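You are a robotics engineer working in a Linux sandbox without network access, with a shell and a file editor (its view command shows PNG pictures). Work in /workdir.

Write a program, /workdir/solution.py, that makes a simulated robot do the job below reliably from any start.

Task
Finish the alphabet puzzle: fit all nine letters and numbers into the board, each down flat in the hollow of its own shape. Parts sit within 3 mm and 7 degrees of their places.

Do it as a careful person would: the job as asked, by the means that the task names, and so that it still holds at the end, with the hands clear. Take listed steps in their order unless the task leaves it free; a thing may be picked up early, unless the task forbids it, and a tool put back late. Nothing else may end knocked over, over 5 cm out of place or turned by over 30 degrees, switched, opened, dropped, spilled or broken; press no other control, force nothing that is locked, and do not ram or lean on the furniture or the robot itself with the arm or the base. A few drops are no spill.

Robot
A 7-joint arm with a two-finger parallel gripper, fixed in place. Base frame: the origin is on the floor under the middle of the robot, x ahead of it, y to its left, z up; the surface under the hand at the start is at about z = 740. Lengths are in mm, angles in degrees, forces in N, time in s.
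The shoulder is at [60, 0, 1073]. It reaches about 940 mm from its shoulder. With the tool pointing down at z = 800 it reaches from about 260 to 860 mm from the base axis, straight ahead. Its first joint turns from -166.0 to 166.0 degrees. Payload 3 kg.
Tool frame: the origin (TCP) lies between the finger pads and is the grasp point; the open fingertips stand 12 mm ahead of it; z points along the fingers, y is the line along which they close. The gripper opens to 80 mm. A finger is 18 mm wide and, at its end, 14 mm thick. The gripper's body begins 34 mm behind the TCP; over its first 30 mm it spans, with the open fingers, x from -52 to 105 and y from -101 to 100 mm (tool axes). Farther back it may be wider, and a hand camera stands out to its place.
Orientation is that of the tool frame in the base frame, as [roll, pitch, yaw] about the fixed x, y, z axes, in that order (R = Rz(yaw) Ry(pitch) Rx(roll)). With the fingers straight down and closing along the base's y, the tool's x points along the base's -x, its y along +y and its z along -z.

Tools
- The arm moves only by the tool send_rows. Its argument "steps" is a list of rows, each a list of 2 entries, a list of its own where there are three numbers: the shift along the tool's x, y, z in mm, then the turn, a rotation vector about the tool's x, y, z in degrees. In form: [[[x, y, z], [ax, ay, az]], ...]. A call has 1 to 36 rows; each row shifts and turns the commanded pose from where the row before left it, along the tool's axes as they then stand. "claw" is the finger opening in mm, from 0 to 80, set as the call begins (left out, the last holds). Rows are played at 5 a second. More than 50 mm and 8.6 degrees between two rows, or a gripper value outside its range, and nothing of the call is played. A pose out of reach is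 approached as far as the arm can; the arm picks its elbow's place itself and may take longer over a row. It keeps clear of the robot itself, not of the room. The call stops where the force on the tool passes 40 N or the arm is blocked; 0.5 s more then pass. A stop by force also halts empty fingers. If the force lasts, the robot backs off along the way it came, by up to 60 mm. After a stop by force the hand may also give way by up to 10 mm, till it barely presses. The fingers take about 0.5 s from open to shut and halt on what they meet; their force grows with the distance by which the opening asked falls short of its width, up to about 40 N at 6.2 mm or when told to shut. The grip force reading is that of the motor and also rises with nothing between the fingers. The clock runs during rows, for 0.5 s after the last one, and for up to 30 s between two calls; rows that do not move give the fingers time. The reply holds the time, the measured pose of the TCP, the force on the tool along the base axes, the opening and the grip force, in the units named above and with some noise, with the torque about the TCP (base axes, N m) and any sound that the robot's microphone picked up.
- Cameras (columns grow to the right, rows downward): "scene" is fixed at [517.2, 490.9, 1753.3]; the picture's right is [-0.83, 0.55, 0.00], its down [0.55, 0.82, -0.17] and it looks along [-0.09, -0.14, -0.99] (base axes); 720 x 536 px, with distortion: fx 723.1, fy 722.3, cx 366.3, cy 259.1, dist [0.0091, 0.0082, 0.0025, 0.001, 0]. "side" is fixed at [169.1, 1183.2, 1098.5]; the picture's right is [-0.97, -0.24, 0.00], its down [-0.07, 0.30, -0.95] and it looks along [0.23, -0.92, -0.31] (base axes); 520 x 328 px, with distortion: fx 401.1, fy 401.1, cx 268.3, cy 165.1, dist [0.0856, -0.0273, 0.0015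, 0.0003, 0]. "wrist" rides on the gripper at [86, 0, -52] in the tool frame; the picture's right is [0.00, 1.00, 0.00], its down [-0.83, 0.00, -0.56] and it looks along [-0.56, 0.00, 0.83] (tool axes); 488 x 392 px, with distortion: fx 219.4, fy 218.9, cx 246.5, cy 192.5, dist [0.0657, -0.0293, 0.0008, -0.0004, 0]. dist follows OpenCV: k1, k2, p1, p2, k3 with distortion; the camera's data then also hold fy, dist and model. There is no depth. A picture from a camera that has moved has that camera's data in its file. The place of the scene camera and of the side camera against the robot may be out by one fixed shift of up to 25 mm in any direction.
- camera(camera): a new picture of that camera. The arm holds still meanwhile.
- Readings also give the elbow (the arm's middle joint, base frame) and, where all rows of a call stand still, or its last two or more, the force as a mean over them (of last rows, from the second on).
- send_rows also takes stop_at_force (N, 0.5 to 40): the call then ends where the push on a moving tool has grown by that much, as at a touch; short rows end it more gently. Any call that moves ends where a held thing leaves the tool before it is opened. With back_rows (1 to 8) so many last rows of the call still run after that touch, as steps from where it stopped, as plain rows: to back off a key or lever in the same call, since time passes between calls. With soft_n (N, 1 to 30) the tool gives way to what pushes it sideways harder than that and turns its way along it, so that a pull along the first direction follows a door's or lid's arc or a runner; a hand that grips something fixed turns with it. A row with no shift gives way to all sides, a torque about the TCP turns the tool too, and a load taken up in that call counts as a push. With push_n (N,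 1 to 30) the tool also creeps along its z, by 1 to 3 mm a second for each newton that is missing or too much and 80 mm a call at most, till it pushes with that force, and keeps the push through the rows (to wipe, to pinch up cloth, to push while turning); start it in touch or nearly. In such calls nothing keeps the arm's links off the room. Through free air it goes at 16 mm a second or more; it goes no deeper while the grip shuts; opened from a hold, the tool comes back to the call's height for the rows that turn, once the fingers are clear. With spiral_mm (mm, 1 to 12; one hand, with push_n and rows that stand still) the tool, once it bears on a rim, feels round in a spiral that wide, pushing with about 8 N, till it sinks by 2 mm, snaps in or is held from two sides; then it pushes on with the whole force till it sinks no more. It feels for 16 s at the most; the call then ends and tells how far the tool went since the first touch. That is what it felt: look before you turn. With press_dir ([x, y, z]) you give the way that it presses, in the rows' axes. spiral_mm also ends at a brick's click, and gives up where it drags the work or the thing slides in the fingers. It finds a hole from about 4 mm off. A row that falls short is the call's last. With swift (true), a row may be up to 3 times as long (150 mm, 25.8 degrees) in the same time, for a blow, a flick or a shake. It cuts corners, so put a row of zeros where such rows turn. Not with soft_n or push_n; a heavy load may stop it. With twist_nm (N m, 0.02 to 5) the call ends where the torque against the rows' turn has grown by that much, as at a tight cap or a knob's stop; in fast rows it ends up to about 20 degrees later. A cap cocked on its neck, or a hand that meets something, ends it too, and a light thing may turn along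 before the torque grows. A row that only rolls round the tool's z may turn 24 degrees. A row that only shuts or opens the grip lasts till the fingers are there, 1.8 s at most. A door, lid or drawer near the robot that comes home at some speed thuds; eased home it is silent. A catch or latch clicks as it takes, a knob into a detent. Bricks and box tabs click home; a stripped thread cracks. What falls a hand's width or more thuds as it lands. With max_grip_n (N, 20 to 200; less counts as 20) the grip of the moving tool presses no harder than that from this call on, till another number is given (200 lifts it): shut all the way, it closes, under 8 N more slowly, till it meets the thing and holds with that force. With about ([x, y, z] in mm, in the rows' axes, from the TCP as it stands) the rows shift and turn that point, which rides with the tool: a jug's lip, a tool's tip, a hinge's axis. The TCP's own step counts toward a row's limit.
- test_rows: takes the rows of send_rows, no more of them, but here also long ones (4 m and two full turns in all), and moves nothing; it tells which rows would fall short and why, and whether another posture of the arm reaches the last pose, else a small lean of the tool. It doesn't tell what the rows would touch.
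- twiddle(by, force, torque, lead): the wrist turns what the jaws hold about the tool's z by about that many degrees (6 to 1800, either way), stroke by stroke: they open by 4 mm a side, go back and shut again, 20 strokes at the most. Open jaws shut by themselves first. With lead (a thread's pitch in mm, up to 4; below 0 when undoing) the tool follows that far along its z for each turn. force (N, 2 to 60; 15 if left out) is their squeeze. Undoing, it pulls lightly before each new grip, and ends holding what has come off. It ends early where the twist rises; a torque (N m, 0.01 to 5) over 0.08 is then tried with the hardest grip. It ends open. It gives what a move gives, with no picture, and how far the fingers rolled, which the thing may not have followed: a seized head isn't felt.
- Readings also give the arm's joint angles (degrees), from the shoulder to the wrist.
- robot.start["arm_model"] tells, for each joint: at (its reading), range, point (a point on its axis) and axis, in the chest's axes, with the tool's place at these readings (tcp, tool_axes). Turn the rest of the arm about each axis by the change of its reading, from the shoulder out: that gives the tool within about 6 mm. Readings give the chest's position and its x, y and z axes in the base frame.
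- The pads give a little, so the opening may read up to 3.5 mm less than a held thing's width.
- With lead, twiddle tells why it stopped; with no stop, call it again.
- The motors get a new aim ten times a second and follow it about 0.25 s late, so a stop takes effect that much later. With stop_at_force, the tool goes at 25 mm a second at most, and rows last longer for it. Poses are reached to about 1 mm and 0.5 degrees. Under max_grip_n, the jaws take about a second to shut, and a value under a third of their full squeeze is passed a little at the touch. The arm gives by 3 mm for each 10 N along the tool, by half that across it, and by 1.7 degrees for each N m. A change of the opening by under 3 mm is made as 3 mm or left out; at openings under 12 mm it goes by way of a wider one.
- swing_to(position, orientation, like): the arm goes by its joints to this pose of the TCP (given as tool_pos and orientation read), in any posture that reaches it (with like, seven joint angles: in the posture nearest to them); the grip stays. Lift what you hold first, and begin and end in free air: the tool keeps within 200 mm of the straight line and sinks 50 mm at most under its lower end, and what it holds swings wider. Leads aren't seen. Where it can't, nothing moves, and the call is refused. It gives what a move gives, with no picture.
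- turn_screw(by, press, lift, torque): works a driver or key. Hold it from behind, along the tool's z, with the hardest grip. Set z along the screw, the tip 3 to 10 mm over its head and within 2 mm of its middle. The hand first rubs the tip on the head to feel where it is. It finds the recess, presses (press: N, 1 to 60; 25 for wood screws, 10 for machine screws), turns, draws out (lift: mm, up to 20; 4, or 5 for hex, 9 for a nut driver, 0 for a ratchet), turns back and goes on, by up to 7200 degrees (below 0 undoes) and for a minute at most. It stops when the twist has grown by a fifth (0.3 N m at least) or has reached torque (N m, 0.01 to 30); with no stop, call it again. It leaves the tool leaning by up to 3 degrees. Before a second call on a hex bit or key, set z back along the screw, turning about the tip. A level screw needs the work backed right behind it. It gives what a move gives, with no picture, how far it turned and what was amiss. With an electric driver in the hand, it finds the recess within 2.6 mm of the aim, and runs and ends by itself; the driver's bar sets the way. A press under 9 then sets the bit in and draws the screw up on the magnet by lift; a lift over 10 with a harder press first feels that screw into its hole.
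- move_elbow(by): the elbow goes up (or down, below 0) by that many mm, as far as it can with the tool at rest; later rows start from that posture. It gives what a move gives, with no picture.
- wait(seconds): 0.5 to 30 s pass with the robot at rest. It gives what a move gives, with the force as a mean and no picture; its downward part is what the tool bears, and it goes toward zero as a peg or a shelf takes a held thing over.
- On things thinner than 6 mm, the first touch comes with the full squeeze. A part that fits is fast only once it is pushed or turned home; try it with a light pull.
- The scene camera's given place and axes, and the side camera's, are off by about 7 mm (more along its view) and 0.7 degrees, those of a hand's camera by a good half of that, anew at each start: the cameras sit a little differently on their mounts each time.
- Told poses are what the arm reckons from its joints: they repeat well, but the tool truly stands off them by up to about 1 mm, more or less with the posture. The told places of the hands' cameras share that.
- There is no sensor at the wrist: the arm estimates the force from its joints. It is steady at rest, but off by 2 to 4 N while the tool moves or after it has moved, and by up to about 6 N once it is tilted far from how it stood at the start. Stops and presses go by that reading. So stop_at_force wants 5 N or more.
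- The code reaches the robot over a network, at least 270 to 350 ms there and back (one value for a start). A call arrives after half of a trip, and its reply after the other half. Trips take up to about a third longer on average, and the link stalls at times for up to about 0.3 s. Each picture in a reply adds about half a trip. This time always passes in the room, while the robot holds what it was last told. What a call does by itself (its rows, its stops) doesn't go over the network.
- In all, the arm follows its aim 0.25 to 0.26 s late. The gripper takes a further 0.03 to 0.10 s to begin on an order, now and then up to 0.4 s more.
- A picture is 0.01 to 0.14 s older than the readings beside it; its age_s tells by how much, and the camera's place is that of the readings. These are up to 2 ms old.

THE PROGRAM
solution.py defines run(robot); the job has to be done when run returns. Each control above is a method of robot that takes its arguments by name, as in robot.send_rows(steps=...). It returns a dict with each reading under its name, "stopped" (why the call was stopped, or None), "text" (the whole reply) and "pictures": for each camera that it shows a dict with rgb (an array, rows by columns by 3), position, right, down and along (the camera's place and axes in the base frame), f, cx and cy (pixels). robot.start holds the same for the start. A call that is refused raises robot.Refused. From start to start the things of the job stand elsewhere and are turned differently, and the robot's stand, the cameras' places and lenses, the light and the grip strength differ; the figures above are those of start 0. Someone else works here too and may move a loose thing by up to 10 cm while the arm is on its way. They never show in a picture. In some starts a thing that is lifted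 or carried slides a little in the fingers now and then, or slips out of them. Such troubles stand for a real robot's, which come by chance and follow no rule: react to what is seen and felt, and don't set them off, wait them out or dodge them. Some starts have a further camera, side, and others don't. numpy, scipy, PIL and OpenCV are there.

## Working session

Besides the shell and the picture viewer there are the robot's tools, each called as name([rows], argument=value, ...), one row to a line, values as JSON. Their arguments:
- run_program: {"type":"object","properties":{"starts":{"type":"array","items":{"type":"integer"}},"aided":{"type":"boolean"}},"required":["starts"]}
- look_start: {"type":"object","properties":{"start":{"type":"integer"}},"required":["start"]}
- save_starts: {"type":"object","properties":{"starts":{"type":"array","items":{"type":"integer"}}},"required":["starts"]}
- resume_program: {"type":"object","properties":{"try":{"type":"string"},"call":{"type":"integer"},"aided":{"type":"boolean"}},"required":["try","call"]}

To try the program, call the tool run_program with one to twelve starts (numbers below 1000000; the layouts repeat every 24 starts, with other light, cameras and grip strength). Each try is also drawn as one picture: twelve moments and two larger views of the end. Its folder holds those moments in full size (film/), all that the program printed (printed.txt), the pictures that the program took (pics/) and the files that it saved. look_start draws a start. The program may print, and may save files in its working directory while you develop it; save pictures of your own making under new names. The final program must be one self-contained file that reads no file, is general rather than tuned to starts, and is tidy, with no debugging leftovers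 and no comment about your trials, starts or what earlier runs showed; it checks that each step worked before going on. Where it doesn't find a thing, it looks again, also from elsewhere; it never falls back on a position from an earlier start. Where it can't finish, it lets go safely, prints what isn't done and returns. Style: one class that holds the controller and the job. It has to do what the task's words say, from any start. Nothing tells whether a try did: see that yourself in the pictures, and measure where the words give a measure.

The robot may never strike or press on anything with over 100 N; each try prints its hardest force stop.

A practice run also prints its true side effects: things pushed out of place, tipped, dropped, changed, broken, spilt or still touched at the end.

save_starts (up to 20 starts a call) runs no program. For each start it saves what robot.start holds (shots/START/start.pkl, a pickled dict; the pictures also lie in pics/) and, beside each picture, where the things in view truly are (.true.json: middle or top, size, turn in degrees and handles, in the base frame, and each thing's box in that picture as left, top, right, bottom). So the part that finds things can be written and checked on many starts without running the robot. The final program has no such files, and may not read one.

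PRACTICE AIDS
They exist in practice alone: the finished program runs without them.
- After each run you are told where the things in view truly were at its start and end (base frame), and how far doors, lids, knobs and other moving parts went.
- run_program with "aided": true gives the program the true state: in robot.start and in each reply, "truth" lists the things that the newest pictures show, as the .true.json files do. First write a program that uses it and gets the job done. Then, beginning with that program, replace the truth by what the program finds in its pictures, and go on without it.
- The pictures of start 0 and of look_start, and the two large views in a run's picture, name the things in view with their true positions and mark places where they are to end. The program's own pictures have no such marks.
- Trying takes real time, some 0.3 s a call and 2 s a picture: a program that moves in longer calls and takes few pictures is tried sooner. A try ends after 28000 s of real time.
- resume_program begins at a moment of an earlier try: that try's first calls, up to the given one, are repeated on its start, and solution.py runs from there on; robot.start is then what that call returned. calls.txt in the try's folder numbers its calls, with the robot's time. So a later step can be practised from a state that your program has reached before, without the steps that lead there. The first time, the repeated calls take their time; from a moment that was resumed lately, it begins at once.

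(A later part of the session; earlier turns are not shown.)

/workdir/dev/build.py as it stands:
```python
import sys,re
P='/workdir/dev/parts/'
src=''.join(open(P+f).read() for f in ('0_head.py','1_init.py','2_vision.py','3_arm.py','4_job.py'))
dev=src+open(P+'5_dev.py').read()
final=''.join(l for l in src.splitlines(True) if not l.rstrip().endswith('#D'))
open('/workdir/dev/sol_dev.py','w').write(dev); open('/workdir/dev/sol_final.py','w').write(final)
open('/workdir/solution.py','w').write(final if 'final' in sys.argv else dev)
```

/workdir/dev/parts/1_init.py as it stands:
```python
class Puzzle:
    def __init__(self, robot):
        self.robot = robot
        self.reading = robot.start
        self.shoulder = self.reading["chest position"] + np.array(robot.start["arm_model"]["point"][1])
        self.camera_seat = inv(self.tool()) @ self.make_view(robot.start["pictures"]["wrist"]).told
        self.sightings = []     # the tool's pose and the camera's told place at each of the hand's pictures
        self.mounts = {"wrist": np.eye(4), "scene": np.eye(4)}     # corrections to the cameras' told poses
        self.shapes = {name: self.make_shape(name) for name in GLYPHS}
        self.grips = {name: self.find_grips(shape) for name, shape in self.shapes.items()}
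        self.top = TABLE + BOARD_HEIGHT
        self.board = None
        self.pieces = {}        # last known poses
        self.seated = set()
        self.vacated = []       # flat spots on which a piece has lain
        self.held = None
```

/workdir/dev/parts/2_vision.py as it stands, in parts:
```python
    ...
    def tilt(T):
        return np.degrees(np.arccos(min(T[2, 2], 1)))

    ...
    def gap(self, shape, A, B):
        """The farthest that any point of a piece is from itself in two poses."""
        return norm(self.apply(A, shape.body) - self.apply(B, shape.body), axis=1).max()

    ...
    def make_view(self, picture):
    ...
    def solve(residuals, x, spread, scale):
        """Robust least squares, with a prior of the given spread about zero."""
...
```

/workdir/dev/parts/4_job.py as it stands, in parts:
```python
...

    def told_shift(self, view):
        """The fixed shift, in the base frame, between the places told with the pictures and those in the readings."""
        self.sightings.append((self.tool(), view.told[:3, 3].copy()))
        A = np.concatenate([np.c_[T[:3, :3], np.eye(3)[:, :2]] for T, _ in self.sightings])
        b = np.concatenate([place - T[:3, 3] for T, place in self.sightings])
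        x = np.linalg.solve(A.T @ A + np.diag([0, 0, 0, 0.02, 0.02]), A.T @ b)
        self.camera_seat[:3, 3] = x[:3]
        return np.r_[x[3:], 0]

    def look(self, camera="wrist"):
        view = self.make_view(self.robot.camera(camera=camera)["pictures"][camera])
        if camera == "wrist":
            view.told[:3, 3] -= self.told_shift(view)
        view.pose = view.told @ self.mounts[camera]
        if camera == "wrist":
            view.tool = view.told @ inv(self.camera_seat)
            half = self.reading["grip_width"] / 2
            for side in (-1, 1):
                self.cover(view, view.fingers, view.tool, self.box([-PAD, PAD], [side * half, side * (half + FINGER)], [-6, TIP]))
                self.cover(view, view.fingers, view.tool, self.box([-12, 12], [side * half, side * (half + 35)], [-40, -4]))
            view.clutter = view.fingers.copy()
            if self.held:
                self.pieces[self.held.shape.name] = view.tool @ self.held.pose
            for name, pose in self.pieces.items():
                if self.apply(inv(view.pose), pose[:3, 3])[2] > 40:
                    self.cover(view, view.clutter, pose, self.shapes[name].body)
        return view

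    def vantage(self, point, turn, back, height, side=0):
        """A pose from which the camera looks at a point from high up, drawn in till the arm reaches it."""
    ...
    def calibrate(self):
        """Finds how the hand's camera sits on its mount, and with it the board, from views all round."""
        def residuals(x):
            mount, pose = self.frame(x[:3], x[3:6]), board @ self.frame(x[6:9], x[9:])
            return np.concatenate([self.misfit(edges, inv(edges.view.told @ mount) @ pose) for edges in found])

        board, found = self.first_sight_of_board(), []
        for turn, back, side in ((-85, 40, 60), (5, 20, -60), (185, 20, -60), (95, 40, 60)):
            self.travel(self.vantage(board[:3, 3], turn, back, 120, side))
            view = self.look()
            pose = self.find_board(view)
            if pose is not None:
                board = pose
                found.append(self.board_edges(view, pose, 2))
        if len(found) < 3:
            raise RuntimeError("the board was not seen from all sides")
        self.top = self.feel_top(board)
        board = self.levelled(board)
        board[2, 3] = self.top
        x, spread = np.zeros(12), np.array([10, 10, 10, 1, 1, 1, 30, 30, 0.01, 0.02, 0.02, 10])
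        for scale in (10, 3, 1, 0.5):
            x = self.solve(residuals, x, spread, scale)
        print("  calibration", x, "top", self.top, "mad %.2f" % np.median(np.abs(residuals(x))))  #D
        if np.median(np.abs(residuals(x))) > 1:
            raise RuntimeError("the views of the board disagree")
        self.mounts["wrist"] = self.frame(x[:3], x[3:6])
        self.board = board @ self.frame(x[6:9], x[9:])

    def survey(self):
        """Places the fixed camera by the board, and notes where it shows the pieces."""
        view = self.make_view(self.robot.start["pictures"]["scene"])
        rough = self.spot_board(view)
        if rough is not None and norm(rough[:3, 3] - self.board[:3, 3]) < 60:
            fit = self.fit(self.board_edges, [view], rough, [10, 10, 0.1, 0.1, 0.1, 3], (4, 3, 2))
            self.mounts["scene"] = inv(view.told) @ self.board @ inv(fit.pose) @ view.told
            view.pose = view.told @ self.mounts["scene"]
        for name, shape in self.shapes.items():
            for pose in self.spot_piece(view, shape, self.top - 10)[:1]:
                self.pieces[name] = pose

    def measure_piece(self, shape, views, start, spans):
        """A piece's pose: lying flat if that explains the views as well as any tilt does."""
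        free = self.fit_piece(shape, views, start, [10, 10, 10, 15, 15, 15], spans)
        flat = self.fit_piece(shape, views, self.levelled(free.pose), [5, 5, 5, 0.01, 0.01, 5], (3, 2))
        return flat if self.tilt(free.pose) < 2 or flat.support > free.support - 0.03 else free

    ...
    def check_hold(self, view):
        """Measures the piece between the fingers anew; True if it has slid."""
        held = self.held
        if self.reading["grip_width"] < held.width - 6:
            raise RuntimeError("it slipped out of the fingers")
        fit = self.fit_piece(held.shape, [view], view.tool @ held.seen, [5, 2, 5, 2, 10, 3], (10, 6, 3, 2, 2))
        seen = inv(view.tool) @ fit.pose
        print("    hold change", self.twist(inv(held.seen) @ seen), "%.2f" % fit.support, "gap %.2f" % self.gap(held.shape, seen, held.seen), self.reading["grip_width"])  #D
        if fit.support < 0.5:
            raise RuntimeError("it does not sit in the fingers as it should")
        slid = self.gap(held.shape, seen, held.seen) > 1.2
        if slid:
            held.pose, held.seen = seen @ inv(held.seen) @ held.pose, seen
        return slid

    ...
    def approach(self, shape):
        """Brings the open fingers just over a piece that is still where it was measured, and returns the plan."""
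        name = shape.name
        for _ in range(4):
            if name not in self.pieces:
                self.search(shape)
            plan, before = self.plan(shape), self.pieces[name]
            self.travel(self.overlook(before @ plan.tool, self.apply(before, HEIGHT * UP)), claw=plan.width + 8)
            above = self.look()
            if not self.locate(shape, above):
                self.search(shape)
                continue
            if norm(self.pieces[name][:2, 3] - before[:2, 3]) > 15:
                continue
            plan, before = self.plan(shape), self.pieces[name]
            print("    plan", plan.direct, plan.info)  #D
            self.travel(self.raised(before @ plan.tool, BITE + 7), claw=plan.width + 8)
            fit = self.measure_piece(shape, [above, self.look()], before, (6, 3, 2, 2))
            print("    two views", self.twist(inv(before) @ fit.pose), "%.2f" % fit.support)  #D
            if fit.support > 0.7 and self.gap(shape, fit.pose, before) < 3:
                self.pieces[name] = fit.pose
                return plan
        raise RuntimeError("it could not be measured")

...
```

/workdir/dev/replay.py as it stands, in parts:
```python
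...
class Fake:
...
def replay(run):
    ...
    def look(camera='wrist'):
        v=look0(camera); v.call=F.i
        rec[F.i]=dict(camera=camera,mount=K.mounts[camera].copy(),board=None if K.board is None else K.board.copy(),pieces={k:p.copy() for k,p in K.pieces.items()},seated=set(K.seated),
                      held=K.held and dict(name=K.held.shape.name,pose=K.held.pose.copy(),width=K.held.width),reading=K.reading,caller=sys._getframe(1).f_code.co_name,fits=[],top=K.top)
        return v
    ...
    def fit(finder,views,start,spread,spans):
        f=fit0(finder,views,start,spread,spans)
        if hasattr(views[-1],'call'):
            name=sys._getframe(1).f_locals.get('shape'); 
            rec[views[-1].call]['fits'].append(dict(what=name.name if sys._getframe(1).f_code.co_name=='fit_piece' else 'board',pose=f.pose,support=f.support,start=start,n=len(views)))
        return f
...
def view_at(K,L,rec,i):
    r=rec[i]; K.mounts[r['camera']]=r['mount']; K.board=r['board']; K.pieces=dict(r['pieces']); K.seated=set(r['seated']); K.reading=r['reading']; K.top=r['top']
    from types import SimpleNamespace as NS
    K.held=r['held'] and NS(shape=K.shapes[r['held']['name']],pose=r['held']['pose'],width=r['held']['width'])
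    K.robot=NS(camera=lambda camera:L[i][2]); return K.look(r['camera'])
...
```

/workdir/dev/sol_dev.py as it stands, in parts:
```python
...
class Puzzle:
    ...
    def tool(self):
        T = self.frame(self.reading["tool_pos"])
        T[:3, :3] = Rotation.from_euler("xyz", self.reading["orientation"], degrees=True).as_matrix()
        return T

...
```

```bash
cd /workdir/dev; python - <<'E'
import re
p='parts/4_job.py'; s=open(p).read()
old=s[s.index('    def told_shift'):s.index('        if camera == "wrist":\n            view.tool')]
new='''    def align_readings(self, view):
        """Updates the camera's seat on the tool, and the fixed shift between its told places and the readings."""
        self.sightings.append((self.tool(), view.told[:3, 3]))
        A = np.concatenate([np.c_[T[:3, :3], np.eye(3)[:, :2]] for T, _ in self.sightings])
        b = np.concatenate([place - T[:3, 3] for T, place in self.sightings])
        x = np.linalg.solve(A.T @ A + np.diag([0, 0, 0, 0.02, 0.02]), A.T @ b)
        self.camera_seat[:3, 3] = x[:3]
        self.shift[:2, 3] = -x[3:]

    def look(self, camera="wrist"):
        view = self.make_view(self.robot.camera(camera=camera)["pictures"][camera])
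        if camera == "scene":
            view.pose = view.told @ self.scene_mount
            return view
        self.align_readings(view)
        view.pose = self.shift @ view.told @ self.mount
        view.tool = self.shift @ view.told @ inv(self.camera_seat)
'''
s=s.replace(old,new)
a=s.index('        if camera == "wrist":\n            view.tool'); b=s.index('        return view\n\n    def vantage')
body=s[a:b].splitlines(True)[2:]
s=s[:a]+''.join(l[4:] for l in body)+s[b:]
s=s.replace('inv(edges.view.told @ mount) @ pose','inv(self.shift @ edges.view.told @ mount) @ pose')
s=s.replace('self.mounts["wrist"]','self.mount').replace('self.mounts["scene"]','self.scene_mount')
s=s.replace('if fit.support > 0.7 and self.gap(shape, fit.pose, before) < 3','if fit.support > 0.5 and self.gap(shape, fit.pose, before) < 3')
s=s.replace('return flat if self.tilt(free.pose) < 2 or flat.support > free.support - 0.03 else free','return flat if self.tilt(free.pose) < 3 or flat.support > free.support - 0.05 else free')
s=s.replace('''        if fit.support < 0.5:
            raise RuntimeError("it does not sit''','''        if fit.support < 0.4:
            raise RuntimeError("it does not sit''')
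open(p,'w').write(s)
p='parts/1_init.py'; s=open(p).read()
s=s.replace('''        self.mounts = {"wrist": np.eye(4), "scene": np.eye(4)}     # corrections to the cameras' told poses
''','''        self.shift = np.eye(4)  # from the frame of those places to that of the readings
        self.mount, self.scene_mount = np.eye(4), np.eye(4)     # corrections to the cameras' told poses
''')
open(p,'w').write(s)
p='replay.py'; s=open(p).read()
s=s.replace("mount=K.mounts[camera].copy(),","mount=K.mount.copy(),scene_mount=K.scene_mount.copy(),sightings=list(K.sightings[:-1]),")
s=s.replace("K.mounts[r['camera']]=r['mount'];","K.mount=r['mount']; K.scene_mount=r['scene_mount']; K.sightings=list(r['sightings']);")
open(p,'w').write(s)
E
sed -n 1,40p parts/4_job.py; python build.py; python -c "import sol_dev"
```

```text
    # ---- Looking ----

    def align_readings(self, view):
        """Updates the camera's seat on the tool, and the fixed shift between its told places and the readings."""
        self.sightings.append((self.tool(), view.told[:3, 3]))
        A = np.concatenate([np.c_[T[:3, :3], np.eye(3)[:, :2]] for T, _ in self.sightings])
        b = np.concatenate([place - T[:3, 3] for T, place in self.sightings])
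        x = np.linalg.solve(A.T @ A + np.diag([0, 0, 0, 0.02, 0.02]), A.T @ b)
        self.camera_seat[:3, 3] = x[:3]
        self.shift[:2, 3] = -x[3:]

    def look(self, camera="wrist"):
        view = self.make_view(self.robot.camera(camera=camera)["pictures"][camera])
        if camera == "scene":
            view.pose = view.told @ self.scene_mount
            return view
        self.align_readings(view)
        view.pose = self.shift @ view.told @ self.mount
        view.tool = self.shift @ view.told @ inv(self.camera_seat)
        half = self.reading["grip_width"] / 2
        for side in (-1, 1):
            self.cover(view, view.fingers, view.tool, self.box([-PAD, PAD], [side * half, side * (half + FINGER)], [-6, TIP]))
            self.cover(view, view.fingers, view.tool, self.box([-12, 12], [side * half, side * (half + 35)], [-40, -4]))
        view.clutter = view.fingers.copy()
        if self.held:
            self.pieces[self.held.shape.name] = view.tool @ self.held.pose
        for name, pose in self.pieces.items():
            if self.apply(inv(view.pose), pose[:3, 3])[2] > 40:
                self.cover(view, view.clutter, pose, self.shapes[name].body)
        return view

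    def vantage(self, point, turn, back, height, side=0):
        """A pose from which the camera looks at a point from high up, drawn in till the arm reaches it."""
        T = self.hand_down([*point[:2], self.top + height], turn) @ self.frame([back, side, 0])
        while self.stretch(T) > REACH - 15:
            T[:2, 3] -= 5 * (T[:2, 3] - self.shoulder[:2]) / norm(T[:2, 3] - self.shoulder[:2])
        return T

    def sweep(self):
        """Views of the whole table: from the fixed camera, and from the hand as it goes round."""
```

run_program(starts=[0,5,7,10], aided=true)

```text
start 0: the program ran to its end; ended at 346 s after 199 calls; force stops 0; side effects: none; picture: runs/008_start0/film.png
truly, at the start (base frame, mm): puzzle board middle [455.0, 445.0, 747.0], turned -43.0 degrees; pink capital letter middle [672.0, 351.0, 753.0], turned -76.0 degrees; yellow capital letter middle [270.0, 565.0, 753.0], turned -25.0 degrees; green capital letter middle [318.0, 742.0, 753.0], turned 95.0 degrees; red small letter middle [672.0, 211.0, 753.0], turned 24.0 degrees; orange small letter middle [204.0, 631.0, 753.0], turned -95.0 degrees; blue small letter middle [604.0, 272.0, 753.0], turned -151.0 degrees; purple number middle [294.0, 655.0, 753.0], turned 30.0 degrees; blue number middle [742.0, 290.0, 753.0], turned -16.0 degrees; red number middle [383.0, 678.0, 753.0], turned -65.0 degrees; puzzle tray middle [678.0, 288.0, 746.0], turned -41.0 degrees
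truly, at the end (base frame, mm): puzzle board middle [455.0, 445.0, 747.0], turned -43.0 degrees; pink capital letter middle [438.0, 554.0, 757.0], turned -42.0 degrees; yellow capital letter middle [502.0, 496.0, 757.0], turned -42.0 degrees; green capital letter middle [564.0, 439.0, 757.0], turned -43.0 degrees; red small letter middle [392.0, 503.0, 757.0], turned -42.0 degrees; orange small letter middle [455.0, 445.0, 757.0], turned -43.0 degrees; blue small letter middle [518.0, 387.0, 757.0], turned -43.0 degrees; purple number middle [345.0, 451.0, 757.0], turned -43.0 degrees; blue number middle [408.0, 393.0, 757.0], turned -42.0 degrees; red number middle [472.0, 336.0, 757.0], turned -42.0 degrees; puzzle tray middle [293.0, 653.0, 746.0], turned -45.0 degrees; puzzle tray middle [678.0, 288.0, 746.0], turned -41.0 degrees
board change [-0.11  0.03 -0.2   0.    0.    0.01] 0.99
    [pic 171]
    hold change [ 0.21 -0.56  0.28  0.19  0.06 -0.27] 0.98 gap 0.83 36.6
    board at hover [ 0.04  0.33 -0.1   0.    0.    0.11] 1.00
    settle [ 0.22  0.28 -0.31  0.16  0.28  0.07]
    stopped: stopped in row 12: the force on the tool changed by as much as was asked; the commanded pose now lies on the row's line, as far along as the tool got [463.1, 326.0, 769.9] [-0.5, 0.2, 0.2] 36.6
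    INSERT 0 [ 0.02  0.55 -0.13 -0.31 -0.27  0.06] [-0.5, 0.2, 0.2]
    [pic 173]
    hold change [ 0.07 -0.12  0.19  0.23 -0.79 -0.57] 0.95 gap 0.62 36.6
    [pic 176]
    seated? 3 [-0.03  0.31 -0.48  0.04 -0.13  0.23] 0.95 gap 0.59
  piece C 1 t 299.0 [23.2, 25.2, 14.0, 132.7, -15.4, 23.3, -12.3]
    [pic 178]
    locate False ['0.93'] [316.94 742.63 743.78  -0.    -0.    95.04]
    plan True (0, array([ 60., -48.]), np.float64(9.4), np.float64(2.0), np.float64(52.5), array([ 0.26, -2.06]), array([706., 586.]))
    [pic 180]
    two views [-0.01 -0.16  0.23  0.   -0.    0.14] 0.93
    at grasp [ 0.59  0.68  0.2   0.   -0.2   0.18]
    closed 51.5 52.52532385100471 40.1
    [pic 183]
    in hand [-0.09  0.52  0.02  0.33  0.01  0.03] 0.90 free [-0.02 -0.01  0.02  0.23  0.14  0.19] 0.90
    [pic 186]
    hold change [ 0.05  0.16 -0.13 -0.13 -0.03 -0.15] 0.99 gap 0.31 51.5
    board change [ 0.22  0.27  0.17 -0.    0.    0.07] 0.99
    [pic 189]
    hold change [-0.2  -0.    0.03 -0.26  0.05 -0.12] 0.92 gap 0.29 51.5
    board at hover [-0.22 -0.13  0.17 -0.   -0.    0.04] 1.00
    settle [-0.12  0.15  0.31 -0.05 -0.2  -0.11]
    INSERT 0 [-0.28  0.63 -0.48  0.1   0.28 -0.11] [-1.2, -0.5, 3.7]
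    [pic 191]
    hold change [-0.11 -0.03  0.01 -0.06 -0.3  -0.1 ] 0.95 gap 0.28 51.5
    [pic 194]
    seated? C [-0.43  0.31 -0.64 -0.01 -0.39 -0.58] 0.89 gap 1.15
    [pic 196]
    [pic 198]
    seated? C [-0.78 -0.06 -0.29 -0.34 -0.17 -0.94] 0.90 gap 1.29
    seated? b [ 0.21 -0.24 -0.12  0.1  -0.77 -0.11] 0.91 gap 0.49
    seated? 3 [-0.1  -0.45 -0.55  0.09 -0.69  0.21] 0.87 gap 1.00
    seated? B [-0.37 -0.17 -0.23 -0.38  0.28  0.28] 0.93 gap 0.67
    seated? 2 [-0.1  -1.22 -0.37  0.12 -1.3  -0.11] 0.95 gap 1.59
    seated? a [-0.18 -0.34 -0.45  1.17  0.06  1.16] 0.87 gap 1.23
    seated? A [-0.53 -0.3  -0.83 -0.32  1.76  0.08] 0.93 gap 1.56
    seated? 1 [-0.31 -0.95 -0.15  0.77 -0.47 -0.28] 0.84 gap 1.45
    seated? c [ 0.46 -0.15 -0.17 -0.42  0.94 -1.37] 0.93 gap 1.33
All nine pieces lie in their hollows.

start 5: the program ran to its end; ended at 355 s after 197 calls; force stops 0; side effects: none; picture: runs/008_start5/film.png
truly, at the start (base frame, mm): puzzle board middle [518.0, 508.0, 747.0], turned -40.0 degrees; pink capital letter middle [702.0, 378.0, 753.0], turned -80.0 degrees; yellow capital letter middle [323.0, 617.0, 753.0], turned -24.0 degrees; green capital letter middle [367.0, 795.0, 753.0], turned 96.0 degrees; red small letter middle [693.0, 238.0, 753.0], turned 20.0 degrees; orange small letter middle [256.0, 681.0, 753.0], turned -94.0 degrees; blue small letter middle [629.0, 304.0, 753.0], turned -155.0 degrees; purple number middle [346.0, 707.0, 753.0], turned 31.0 degrees; blue number middle [768.0, 313.0, 753.0], turned -20.0 degrees; red number middle [433.0, 733.0, 753.0], turned -64.0 degrees; puzzle tray middle [704.0, 315.0, 746.0], turned -45.0 degrees
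truly, at the end (base frame, mm): puzzle board middle [518.0, 508.0, 747.0], turned -40.0 degrees; pink capital letter middle [496.0, 616.0, 757.0], turned -40.0 degrees; yellow capital letter middle [563.0, 561.0, 757.0], turned -40.0 degrees; green capital letter middle [628.0, 507.0, 757.0], turned -40.0 degrees; red small letter middle [452.0, 563.0, 757.0], turned -40.0 degrees; orange small letter middle [518.0, 509.0, 757.0], turned -40.0 degrees; blue small letter middle [584.0, 454.0, 757.0], turned -40.0 degrees; purple number middle [408.0, 510.0, 757.0], turned -40.0 degrees; blue number middle [474.0, 455.0, 757.0], turned -40.0 degrees; red number middle [540.0, 400.0, 757.0], turned -40.0 degrees; puzzle tray middle [345.0, 707.0, 746.0], turned -44.0 degrees; puzzle tray middle [704.0, 315.0, 746.0], turned -45.0 degrees
33  0.29 -0.2  -0.15] 0.97 gap 0.78 36.8
    [pic 169]
    seated? 3 [ 0.54  0.31 -0.69  0.51 -0.2   0.12] 0.85 gap 1.16
  piece C 1 t 297.6 [22.1, 35.0, 16.0, 117.8, -13.8, 21.7, -18.3]
    [pic 171]
    locate False ['0.90'] [366.95 795.88 743.71  -0.     0.    96.17]
    plan True (22, array([183.,  74.]), np.float64(5.9), np.float64(10.8), np.float64(53.3), array([-0.4 ,  1.56]), array([708., 707.]))
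    [pic 173]
    two views [-0.13 -0.04 -0.02  0.   -0.    0.09] 0.89
    at grasp [-0.16 -0.62 -0.4   0.06  0.    0.34]
    closed 52.1 53.26756418380528 38.3
    [pic 176]
    in hand [-0.2   0.81 -0.02  0.22 -0.14  0.15] 0.96 free [-0.07  0.07 -0.16  0.59 -0.43  0.03] 0.96
    [pic 179]
    hold change [ 0.07 -0.09 -0.23 -0.75  0.58  1.88] 0.94 gap 1.22 51.8
    board change [ 0.17 -0.27  0.02  0.   -0.    0.04] 1.00
    [pic 182]
    hold change [ 0.06 -0.07 -0.02  0.3   0.17  0.26] 0.90 gap 0.32 51.8
    board at hover [ 0.08 -0.31 -0.19 -0.    0.   -0.01] 1.00
    settle [-0.29  0.22  0.42 -0.14 -0.27 -0.14]
    stopped: stopped in row 9: the force on the tool changed by as much as was asked; the commanded pose now lies on the row's line, as far along as the tool got [629.1, 508.6, 777.0] [-0.8, -1.4, -0.6] 51.8
    INSERT 0 [ 0.36  0.38  3.92 -0.14 -0.27 -0.14] [-0.8, -1.4, -0.6]
    [pic 185]
    hold change [ 0.04 -0.08 -0.    0.41  0.31  0.28] 0.89 gap 0.39 51.8
    board at hover [-0.01 -0.09 -0.17 -0.    0.   -0.01] 1.00
    settle [-0.04  0.42  0.    0.26  0.31 -0.1 ]
    settle [ 0.08 -0.42  0.81 -0.05 -0.09  0.26]
    settle [ 0.01 -0.2  -0.59 -0.05 -0.09 -0.24]
    INSERT 1 [ 0.1   0.31 -0.39 -0.   -0.    0.26] [0.2, -2.6, 4.3]
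    [pic 189]
    hold change [-0.04 -0.23 -0.02  0.32  0.41  0.89] 0.95 gap 0.70 51.8
    [pic 192]
    seated? C [ 0.5   0.29 -0.32 -0.43  0.25  0.01] 0.89 gap 0.91
    [pic 194]
    [pic 196]
    seated? B [-0.31 -0.02 -0.39 -0.34  0.72  0.18] 0.91 gap 0.79
    seated? a [-0.49 -0.41 -0.28  0.03  0.45 -0.35] 0.86 gap 0.91
    seated? A [-0.6  -0.91 -0.43 -0.16  1.8  -0.04] 0.90 gap 1.59
    seated? 1 [-0.59 -0.44 -0.3   0.38 -0.09 -0.21] 0.91 gap 1.04
    seated? 3 [ 0.36 -0.35 -0.63  0.47 -0.71  0.25] 0.88 gap 1.18
    seated? c [ 0.32  0.4  -0.53 -0.69  0.56 -1.16] 0.90 gap 1.34
    seated? b [-0.11  0.13 -0.34  0.12 -0.49 -0.08] 0.89 gap 0.64
    seated? 2 [-0.44 -0.15 -0.47 -0.01 -0.59  0.09] 0.93 gap 0.94
    seated? C [ 0.31  0.62 -0.46  0.53 -0.52  0.23] 0.87 gap 1.04
All nine pieces lie in their hollows.

start 7: the program ran to its end; ended at 401 s after 215 calls; force stops 0; side effects: none; picture: runs/008_start7/film.png
truly, at the start (base frame, mm): puzzle board middle [540.0, 472.0, 747.0], turned -46.0 degrees; pink capital letter middle [755.0, 394.0, 753.0], turned -80.0 degrees; yellow capital letter middle [341.0, 565.0, 753.0], turned -25.0 degrees; green capital letter middle [388.0, 742.0, 753.0], turned 95.0 degrees; red small letter middle [747.0, 254.0, 753.0], turned 20.0 degrees; orange small letter middle [275.0, 631.0, 753.0], turned -95.0 degrees; blue small letter middle [682.0, 319.0, 753.0], turned -155.0 degrees; purple number middle [365.0, 655.0, 753.0], turned 30.0 degrees; blue number middle [821.0, 329.0, 753.0], turned -20.0 degrees; red number middle [453.0, 678.0, 753.0], turned -65.0 degrees
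truly, at the end (base frame, mm): puzzle board middle [540.0, 472.0, 747.0], turned -46.0 degrees; pink capital letter middle [531.0, 583.0, 757.0], turned -45.0 degrees; yellow capital letter middle [590.0, 520.0, 757.0], turned -46.0 degrees; green capital letter middle [649.0, 459.0, 757.0], turned -46.0 degrees; red small letter middle [481.0, 534.0, 757.0], turned -45.0 degrees; orange small letter middle [540.0, 473.0, 757.0], turned -46.0 degrees; blue small letter middle [599.0, 412.0, 757.0], turned -46.0 degrees; purple number middle [431.0, 486.0, 757.0], turned -46.0 degrees; blue number middle [490.0, 424.0, 757.0], turned -46.0 degrees; red number middle [550.0, 363.0, 757.0], turned -46.0 degrees; puzzle tray middle [364.0, 654.0, 746.0], turned -45.0 degrees; puzzle tray middle [757.0, 330.0, 746.0], turned -45.0 degrees
t64(52.5), array([0.26, 2.06]), array([704., 682.]))
    [pic 187]
    two views [ 0.    0.04  0.07  0.   -0.    0.06] 0.84
    at grasp [-0.18 -0.17 -0.33  0.18  0.    0.12]
    closed 51.1 52.525323851004686 34.6
    [pic 190]
    in hand [-0.04 -0.1  -0.03  0.07 -0.07  0.15] 0.81 free [-0.1   0.08 -0.12  0.19 -0.03 -0.06] 0.82
    [pic 193]
    hold change [-0.34  0.16 -0.29  0.36  0.3  -0.15] 0.96 gap 0.66 51.1
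    board change [ 0.28 -0.51 -0.19 -0.    0.    0.02] 1.00
    [pic 196]
    hold change [-0.01 -0.09 -0.01  0.17  0.05 -0.11] 0.90 gap 0.20 51.1
    board at hover [-0.15  0.07  0.17  0.   -0.   -0.03] 1.00
    settle [ 0.27  0.9   0.77  0.23 -0.08 -0.  ]
    settle [-0.39 -0.52 -0.51 -0.28  0.05  0.03]
    settle [ 0.35  0.41  0.07  0.23 -0.08 -0.  ]
    settle [-0.11 -0.66  0.19 -0.28  0.05  0.03]
    settle [ 0.28  0.62 -0.43  0.23 -0.08 -0.  ]
    settle [-0.8  -0.22 -0.01 -0.2  -0.    0.04]
    stopped: stopped in row 7: the force on the tool changed by as much as was asked; the commanded pose now lies on the row's line, as far along as the tool got [650.9, 460.0, 775.7] [-0.4, -0.5, 0.4] 51.1
    INSERT 0 [ 0.53  0.3   4.69 -0.2  -0.    0.04] [-0.4, -0.5, 0.4]
    [pic 205]
    hold change [ 0.02 -0.08 -0.09 -0.06 -0.17 -0.09] 0.91 gap 0.17 51.1
    board at hover [ 0.01  0.04  0.21  0.   -0.    0.02] 1.00
    settle [-0.04 -0.13  0.67  0.31 -0.14  0.01]
    stopped: stopped in row 14: the force on the tool changed by as much as was asked; the commanded pose now lies on the row's line, as far along as the tool got [650.6, 460.1, 770.9] [-0.9, 0.6, -0.1] 51.1
    INSERT 1 [ 0.15  0.29 -0.12  0.11  0.26  0.06] [-0.9, 0.6, -0.1]
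    [pic 207]
    hold change [ 0.3  -0.32  0.14 -0.41 -0.41  0.1 ] 0.98 gap 0.61 51.1
    [pic 210]
    seated? C [ 0.12  0.01 -0.2   0.13 -0.19 -0.27] 0.94 gap 0.32
    [pic 212]
    [pic 214]
    seated? a [-0.12 -0.32 -0.27 -0.77  0.58  0.36] 0.91 gap 0.77
    seated? b [-0.34  0.85 -0.28 -0.07  0.3   0.19] 0.90 gap 1.04
    seated? 3 [-0.49  0.   -0.35  0.37  0.45  0.16] 0.81 gap 0.74
    seated? C [ 0.28  0.03 -0.43 -0.26 -0.05 -0.27] 0.80 gap 0.68
    seated? B [-0.76 -0.07 -0.21 -0.38 -0.32  0.76] 0.92 gap 1.31
    seated? 2 [ 0.05 -0.55 -0.39  0.08  0.34 -0.41] 0.96 gap 0.89
    seated? c [-0.38  0.16 -0.38  0.05  0.49  0.57] 0.90 gap 0.80
    seated? 1 [-0.27 -0.   -0.41  0.54 -0.22  0.  ] 0.88 gap 0.81
    seated? A [-0.35  0.6  -0.46 -0.58  0.58  0.92] 0.94 gap 1.28
All nine pieces lie in their hollows.

start 10: the program ran to its end; ended at 461 s after 257 calls; force stops 0; side effects: piece small b is still touched; picture: runs/008_start10/film.png
truly, at the start (base frame, mm): puzzle board middle [408.0, 534.0, 747.0], turned -48.0 degrees; pink capital letter middle [601.0, 418.0, 753.0], turned -79.0 degrees; yellow capital letter middle [184.0, 660.0, 753.0], turned -35.0 degrees; green capital letter middle [262.0, 826.0, 753.0], turned 85.0 degrees; red small letter middle [594.0, 278.0, 753.0], turned 21.0 degrees; orange small letter middle [131.0, 736.0, 753.0], turned -105.0 degrees; blue small letter middle [529.0, 343.0, 753.0], turned -154.0 degrees; purple number middle [224.0, 744.0, 753.0], turned 20.0 degrees; blue number middle [668.0, 354.0, 753.0], turned -19.0 degrees; red number middle [315.0, 752.0, 753.0], turned -75.0 degrees; puzzle tray middle [604.0, 355.0, 746.0], turned -44.0 degrees
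truly, at the end (base frame, mm): puzzle board middle [409.0, 532.0, 747.0], turned -47.0 degrees; pink capital letter middle [590.0, 421.0, 753.0], turned -102.0 degrees; yellow capital letter middle [594.0, 279.0, 753.0], turned -74.0 degrees; green capital letter middle [517.0, 516.0, 757.0], turned -47.0 degrees; red small letter middle [350.0, 595.0, 757.0], turned -47.0 degrees; orange small letter middle [542.0, 349.0, 943.0], turned -72.0 degrees; blue small letter middle [466.0, 470.0, 757.0], turned -49.0 degrees; purple number middle [300.0, 548.0, 757.0], turned -47.0 degrees; blue number middle [358.0, 485.0, 757.0], turned -48.0 degrees; red number middle [416.0, 422.0, 757.0], turned -47.0 degrees; puzzle tray middle [604.0, 355.0, 746.0], turned -44.0 degrees
 0.17 -0.18  0.11  0.15  0.13]
    stopped: stopped in row 5: the force on the tool changed by as much as was asked; the commanded pose now lies on the row's line, as far along as the tool got [405.5, 532.0, 776.3] [1.1, -0.6, 1.1] 38.0
    INSERT 0 [-0.15  0.55  8.92  0.01  0.14  0.13] [1.1, -0.6, 1.1]
    [pic 233]
    hold change [ 0.83 -2.61  0.91  3.6  -0.22  0.61] 0.66 gap 4.70 38.0
    board at hover [ 0.3   0.27 -0.03  0.   -0.    0.03] 1.00
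    settle [ 0.86 -3.17  0.8   3.7  -0.1   0.26]
    settle [-0.16  0.26  2.59  0.1  -0.17  0.27]
    settle [-0.23 -0.1   0.29 -0.09  0.04 -0.15]
    stopped: stopped in row 5: the force on the tool changed by as much as was asked; the commanded pose now lies on the row's line, as far along as the tool got [407.3, 535.5, 775.3] [0.4, 0.6, 1.3] 38.0
    INSERT 1 [-0.67  0.39  8.89  0.   -0.16 -0.23] [0.4, 0.6, 1.3]
    [pic 238]
    hold change [-0.34 -2.1   2.18  5.39  1.52  0.52] 0.51 gap 6.44 38.0
    board at hover [ 0. -0. -0.  0.  0. -0.] 0.00
    settle [ 0.39 -3.27  2.12  5.39  1.85  0.86]
    settle [-0.04  0.69  2.52 -0.03  0.06 -0.03]
    settle [ 0.17  0.45  1.73 -0.13  0.06 -0.13]
    settle [ 0.2   0.48  1.73 -0.04 -0.04 -0.11]
    settle [ 0.2   0.54  1.61  0.16 -0.05 -0.11]
    settle [ 0.13  0.64  1.6   0.26 -0.05 -0.11]
    stopped: stopped in row 4: the force on the tool changed by as much as was asked; the commanded pose now lies on the row's line, as far along as the tool got [409.9, 536.7, 774.0] [0.2, -0.6, 2.5] 38.0
    INSERT 2 [ 0.23 -0.67 10.25 -0.34 -0.04  0.29] [0.2, -0.6, 2.5]
    [pic 247]
    hold change [-0.54 -2.03 -1.26  1.17  4.68  2.79] 0.44 gap 3.92 38.0
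    board at hover [ 0.03  0.19  0.25  0.    0.   -0.01] 0.92
    settle [-0.58 -2.74  0.1   0.73  4.55  2.7 ]
    settle [-0.43  0.51  1.57  0.34 -0.13  0.14]
    settle [-0.44  0.54  1.37  0.21  0.57  0.09]
    settle [-0.47  0.38  1.52 -0.05 -0.09 -0.06]
    settle [-0.29  0.52  1.39  0.15 -0.02 -0.08]
    settle [-0.18  0.79  1.1   0.06  0.09 -0.01]
    stopped: stopped in row 4: the force on the tool changed by as much as was asked; the commanded pose now lies on the row's line, as far along as the tool got [412.5, 539.3, 773.8] [-0.1, -0.2, 0.6] 38.3
    INSERT 3 [ 0.51  0.7   8.98  0.17  0.18 -0.03] [-0.1, -0.2, 0.6]
b: it did not go into its hollow
    [pic 256]
    hold change [ 1.1   1.84  4.24 -0.55 -3.96  1.01] 0.16 gap 6.22 38.3
Stopped: it does not sit in the fingers as it should
Not in their hollows: b, B, A
```

```bash
cd /workdir/runs/008_start10; grep -v "settle\|\[pic" printed.txt | cut -c1-170 | sed 's/np.float64//g; s/the force on the tool changed by as much as was asked; the commanded pose now lies on the row.s line, as far along as the tool got/F/' | head -150
```

```text
    board [407.87 538.03 754.62  -0.19   0.06 -47.67] 0.93
    board [411.06 533.15 754.67   0.01  -0.19 -47.67] 0.82
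    board [406.95 538.22 754.88  -0.14   0.18 -47.63] 0.94
    board [406.83 528.88 755.33  -0.15  -0.26 -47.61] 0.79
    board [402.25 533.71 754.59  -0.35   0.12 -47.63] 0.86
    stopped: stopped in row 14: F [406.4,
  calibration [-1.7  -3.98 -1.02  0.03 -0.1  -0.19  3.25  3.02  0.   -0.04 -0.04  0.08] top 753.6 mad 0.21
  piece b 1 t 36.7 [24.5, 36.6, 29.0, 116.2, -30.6, 34.7, -78.8]
    locate False ['0.90'] [ 129.93  735.59  743.41   -0.     -0.   -104.66]
    plan True (0, array([ 80., 165.]), (49.7), (-1.0), (39.0), array([-0., -8.]), array([660., 549.]))
    two views [ 0.06 -0.13  0.06  0.    0.   -0.12] 0.80
    at grasp [-0.58 -0.04 -0.03  0.1  -0.    0.02]
    closed 38.0 38.99416576940813 32.6
    in hand [ 0.18 -0.59  0.    0.06 -0.18 -0.15] 0.99 free [ 0.05  0.08  0.07  0.11 -0.23  0.01] 0.99
    hold change [-0.07 -0.26 -0.3  -0.47  0.31 -0.25] 0.62 gap 0.53 38.0
    board change [ 0.21  0.16  0.   -0.05 -0.    0.02] 0.92
    hold change [-0.04  0.88  1.02 -1.52  1.56 -0.31] 0.62 gap 2.63 38.0
    board at hover [-0.42  0.05 -0.17 -0.02 -0.01  0.02] 0.93
    stopped: stopped in row 11: F [399.5,
    INSERT 0 [ 0.27  0.05  2.21 -0.02 -0.11 -0.03] [0.5, 1.3, 1.7]
    hold change [ 0.2   0.93  0.63  0.89 -1.37 -1.16] 0.55 gap 1.59 38.0
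    board at hover [-0.39  0.17 -0.2  -0.02 -0.01  0.02] 0.95
    stopped: stopped in row 11: F [399.2,
    INSERT 1 [-0.15  0.25  2.09  0.16 -0.1   0.14] [1.6, -0.6, 2.1]
    hold change [ 0.7   0.37  0.11  1.03 -3.46 -0.39] 0.46 gap 1.66 38.0
    board at hover [-0.11 -0.77  0.14 -0.02  0.    0.08] 0.95
    stopped: stopped in row 6: F [399.6, 
    INSERT 2 [ 0.25 -0.08  5.33  0.27  0.22 -0.14] [0.1, 0.4, 1.7]
    hold change [-0.58  2.08 -1.4   1.93  5.96  3.26] 0.51 gap 5.12 38.0
    board at hover [-0.49 -0.53  0.06 -0.02 -0.01  0.07] 0.95
    stopped: stopped in row 5: the held thing left the tool; the commanded pose is now the measured one [396.9, 527.6, 778.8] [1.0, 1.8, 0.5] 0.0
b: the arm was stopped (stopped in row 5: the held thing left the tool; the commanded pose is now the measured one)
  piece a 1 t 98.6 [21.3, 46.3, 39.6, 104.7, -41.5, 47.6, -137.8]
    locate False ['0.99'] [592.51 278.64 742.7    0.     0.    21.22]
    plan True (0, array([ 84., -22.]), (27.7), (-1.2), (39.0), array([ 0.02, -0.  ]), array([523., 583.]))
    two views [ 0.04 -0.01  0.29 -0.   -0.   -0.18] 0.78
    at grasp [-0.28 -0.24 -0.21  0.1   0.1   0.05]
    closed 38.0 38.95784500574473 33.0
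    in hand [ 0.1   1.04 -0.02 -0.16 -0.05 -0.36] 0.98 free [ 0.05 -0.34  0.23 -0.55 -0.32 -0.42] 0.98
    hold change [ 0.09  0.3  -0.25  1.01  0.56  0.7 ] 1.00 gap 0.96 38.0
    board change [ 1.68 -0.44 -0.19  0.01 -0.01  0.03] 0.97
    hold change [ 0.16 -0.31  0.24  1.03 -0.09 -0.06] 0.93 gap 0.91 38.0
    board at hover [-0.15  0.24  0.06  0.01  0.01  0.03] 0.97
    INSERT 0 [-0.63  0.28 -0.2  -0.03 -0.1  -0.14] [0.1, -0.4, 3.4]
    hold change [ 0.36 -1.16  0.61  0.35  0.87  2.68] 0.93 gap 2.46 38.0
    seated? a [-0.61 -0.37 -0.66  0.6  -0.01  0.49] 0.94 gap 1.16
  piece c 1 t 142.2 [55.4, 42.2, 9.3, 100.1, -10.2, 38.7, 27.2]
    locate False ['0.95'] [ 527.54  342.9   743.07    0.     -0.   -153.9 ]
    plan True (0, array([-19.,  75.]), (57.0), (0.3), (41.0), array([ 3.04, -0.  ]), array([499., 541.]))
    two views [-0.05 -0.02  0.21  0.    0.   -0.01] 0.84
    at grasp [-0.3   0.12 -0.62 -0.1   0.1  -0.21]
    closed 40.0 40.959527187011446 32.9
    in hand [-0.94 -0.1  -0.08 -0.01 -0.21  0.14] 0.89 free [-1.    0.08 -0.6   0.24  0.78 -0.03] 0.94
    hold change [ 0.71 -0.37  0.49 -0.4  -0.25  0.92] 0.87 gap 1.26 40.0
    board change [-0.14 -0.09 -0.14 -0.    0.01  0.08] 0.98
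    hold change [ 0.2   0.18 -0.06  0.63 -0.05 -1.26] 0.84 gap 0.69 40.0
    board at hover [-0.12 -0.03  0.17  0.   -0.    0.03] 0.98
    stopped: stopped in row 14: F [467.1,
    INSERT 0 [-0.29  0.11  0.63  0.04  0.2  -0.05] [-0.2, 0.2, 3.8]
    hold change [ 2.02 -0.14  0.7   0.7   0.61 -1.5 ] 0.95 gap 2.93 40.0
    seated? c [-0.42  0.06 -0.45 -0.07  0.85 -1.07] 0.95 gap 0.99
  piece B 1 t 173.1 [26.0, 38.9, 23.0, 110.1, -24.1, 35.4, -58.3]
    locate False ['0.95'] [183.35 659.12 743.77  -0.     0.   -35.07]
    plan True (0, array([155., 167.]), (23.7), (-0.5), (41.0), array([ -0., -10.]), array([582., 613.]))
    two views [-0.03 -0.21  0.15  0.    0.    0.04] 0.80
    at grasp [ 0.39  0.87  0.02  0.2  -0.   -0.02]
    closed 40.0 40.99026617076323 33.3
    in hand [ 0.9   0.31 -0.01  0.1  -0.03 -0.09] 0.58 free [ 0.27 -0.15 -0.29  0.23 -0.83  0.47] 0.58
    hold change [-0.42 -0.43 -0.01 -1.2   1.39 -0.32] 0.63 gap 1.16 40.0
    board change [ 0.09 -0.04  0.24 -0.02 -0.01  0.01] 0.98
    hold change [-0.22  0.12 -0.51  0.92  0.78 -0.14] 0.61 gap 1.11 40.0
    board at hover [ 0.1   0.14  0.26 -0.   -0.    0.04] 0.97
    INSERT 0 [ 0.29  0.54  0.46  0.14  0.06 -0.01] [0.2, -0.5, 5.3]
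    hold change [-0.39  0.69  0.14 -0.04  0.69 -0.87] 0.39 gap 1.30 40.0
B: it does not sit in the fingers as it should
    hold change [-0.53  1.16 -1.92 -2.04  1.36 -0.34] 0.96 gap 3.49 40.0
    stopped: stopped in row 8: F [581.3, 
  piece 2 1 t 215.3 [-5.3, 38.5, 32.5, 116.4, -39.4, 34.5, -140.6]
    locate False ['0.88'] [666.57 354.65 742.77   0.     0.   -19.12]
    plan True (0, array([ 13., -43.]), (13.2), (0.8), (36.6), array([-0.61,  9.29]), array([629., 499.]))
    two views [ 0.1  -0.02  0.24  0.   -0.   -0.07] 0.90
    at grasp [-0.21  0.12  0.01  0.   -0.1   0.21]
    closed 35.4 36.57735256258329 32.9
    in hand [-0.12  0.76 -0.02  0.18  0.17  0.07] 0.96 free [ 0.05  0.15 -0.13  0.26  0.2  -0.  ] 0.95
    hold change [ 0.18 -0.   -0.03 -0.16 -0.25 -0.19] 0.84 gap 0.30 35.4
    board change [ 0.12  0.17 -0.22  0.01 -0.02 -0.01] 0.96
    hold change [-0.36 -0.49  0.32 -0.05  0.12  0.15] 0.88 gap 0.76 35.4
    board at hover [ 0.05  0.1   0.17 -0.01 -0.01  0.05] 0.96
    INSERT 0 [-0.38  0.41 -0.26  0.14  0.1  -0.42] [1.1, 0.5, 4.7]
    hold change [-0.46 -0.47  0.43 -0.    0.18  0.36] 0.95 gap 0.95 35.4
    seated? 2 [-0.62  0.08 -0.75  0.49  0.06 -0.33] 0.91 gap 1.26
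  piece A 1 t 247.3 [54.2, 31.4, 3.9, 120.2, -5.0, 28.9, 46.8]
    locate False ['0.99'] [600.07 418.82 743.57  -0.     0.   -79.03]
    plan True (0, array([-51., -44.]), (19.2), (-0.4), (45.1), array([  3.21, -13.47]), array([591., 632.]))
    two views [ 0.07  0.07 -0.41 -0.    0.    0.04] 0.80
    at grasp [-0.14 -0.83 -0.35 -0.   -0.   -0.18]
    closed 44.1 45.14548370875786 33.1
    in hand [ 0.91  0.46 -0.03 -0.16 -0.11 -0.37] 0.98 free [ 0.25  0.38 -0.28  0.12 -1.09 -0.42] 0.97
    stopped: stopped in row 6: the held thing left the tool; the commanded pose is now the measured one [587.3, 412.5, 798.5] [1.2, 0.4, -0.1] 0.0
A: the arm was stopped (stopped in row 6: the held thing left the tool; the commanded pose is now the measured one)
  piece 1 1 t 265.1 [40.3, 42.0, -2.5, 98.3, 2.6, 39.8, 49.3]
    locate False ['0.97'] [222.88 743.72 742.6    0.    -0.    20.03]
    plan True (0, array([-21., -78.]), (17.4), (0.3), (52.8), array([-0.3 , -4.69]), array([677., 515.]))
    two views [-0.25  0.14  0.63  0.    0.    0.11] 0.74
    at grasp [ 0.02 -0.1   0.13  0.   -0.4   0.14]
    closed 51.9 52.83328780740669 32.9
    in hand [ 0.12 -0.02 -0.1  -0.18  0.1  -0.36] 0.91 free [ 0.53  0.28 -0.41  0.26  0.14  0.37] 0.90
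    hold change [-0.22 -0.09  0.01 -0.02  1.35  0.09] 0.93 gap 0.51 51.9
    board change [ 0.24 -0.23  0.27  0.01 -0.   -0.05] 0.99
    hold change [-0.12 -0.24  0.09  0.13 -0.19  0.12] 0.95 gap 0.39 51.9
    board at hover [-0.07  0.13  0.06 -0.    0.    0.03] 0.98
    stopped: stopped in row 13: F [295.7,
    INSERT 0 [ 0.06 -0.06 -0.09 -0.15  0.18 -0.06] [0.7, 0.3, 1.0]
    hold change [-0.97 -0.97  0.74  0.01 -0.31 -0.  ] 0.98 gap 1.67 51.9
    seated? 1 [ 0.02 -0.65 -0.47  0.34 -0.03  0.42] 0.95 gap 1.10
  piece 3 1 t 304.6 [66.2, 32.9, 0.4, 117.0, -1.0, 30.2, 78.7]
    locate False ['1.00'] [315.45 752.47 740.24   0.    -0.   -75.23]
    plan True (0, array([-42.,   7.]), (29.5), (2.9), (37.9), array([  0.13, -13.43]), array([707., 460.]))
    two views [-0.28 -1.1   2.39 -0.    0.    0.47] 0.80
    at grasp [-0.12  0.38  0.43 -0.2  -0.    0.34]
    closed 36.8 37.947331799989364 33.0
    in hand [-0.58  0.46 -0.    0.2  -0.1  -0.96] 0.99 free [-0.09  0.34 -0.23  0.32 -0.23 -0.05] 1.00
    hold change [ 0.28 -0.44  0.23 -0.2   0.38  0.62] 1.00 gap 0.92 36.8
    board change [-0.55  0.04 -0.21  0.    0.01  0.02] 0.99
    hold change [ 0.29 -1.05  0.57  0.13 -0.23 -0.52] 1.00 gap 1.45 36.8
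    board at hover [ 0.07 -0.06 -0.04  0.    0.   -0.08] 1.00
    stopped: stopped in row 14: F [406.1,
    INSERT 0 [ 0.13  0.26 -0.2  -0.02  0.04 -0.03] [0.4, 0.3, 1.6]
    hold change [ 0.05  0.31  0.1   0.23 -0.65  0.06] 0.97 gap 0.48 36.8
    seated? 3 [-0.01  0.76 -0.79  0.37 -0.24  0.86] 0.89 gap 1.33
  piece C 1 t 336.2 [34.9, 27.7, 13.7, 128.1, -13.3, 25.9, 0.3]
    locate False ['0.95'] [260.77 826.3  742.6   -0.     0.    84.8 ]
    plan True (29, array([155.,  51.]), (10.6), (8.7), (52.7), array([0.09, 1.98]), array([699., 682.]))
    two views [-0.06 -0.01  0.18  0.   -0.    0.13] 0.95
    at grasp [-0.47 -0.    0.01  0.04  0.    0.29]
    closed 51.6 52.656836028064134 32.7
    in hand [ 0.09 -0.08 -0.02  0.05  0.05  0.04] 0.89 free [-0.27  0.2  -0.41  0.35  0.58  0.07] 0.90
    hold change [ 0.96 -1.13 -0.56 -1.87 -1.93  7.39] 0.94 gap 4.57 50.8
    board change [ 0.94 -0.18 -0.01  0.01 -0.    0.14] 1.00
    hold change [ 0.06 -0.15 -0.05 -0.18 -0.46  0.45] 0.86 gap 0.40 50.8
    board at hover [-0.03  0.01  0.05  0.01 -0.   -0.08] 1.00
    stopped: stopped in row 13: F [517.9,
    INSERT 0 [-1.32  0.6   1.89  0.03  0.04  0.16] [1.0, 0.7, 1.7]
    hold change [ 0.42 -0.44 -1.07 -1.7  -5.45  2.07] 0.92 gap 3.79 50.8
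    seated? C [-0.27 -0.58 -0.15 -0.27  1.75  0.8 ] 0.90 gap 1.07
  piece b 2 t 372.6 [47.0, 59.8, 9.9, 63.8, -25.5, 79.7, -28.8]
    locate False ['0.85'] [406.02 532.12 748.62   0.     0.   -47.88]
    locate True ['0.88'] [407.57 531.37 749.19   0.56  -8.76 -48.91]
    plan True (0, array([-17., -14.]), (26.1), (-1.3), (39.0), array([-0., -8.]), array([542., 548.]))
    two views [-1.75 -0.38 -0.95 -3.95  7.54  1.05] 0.86
```

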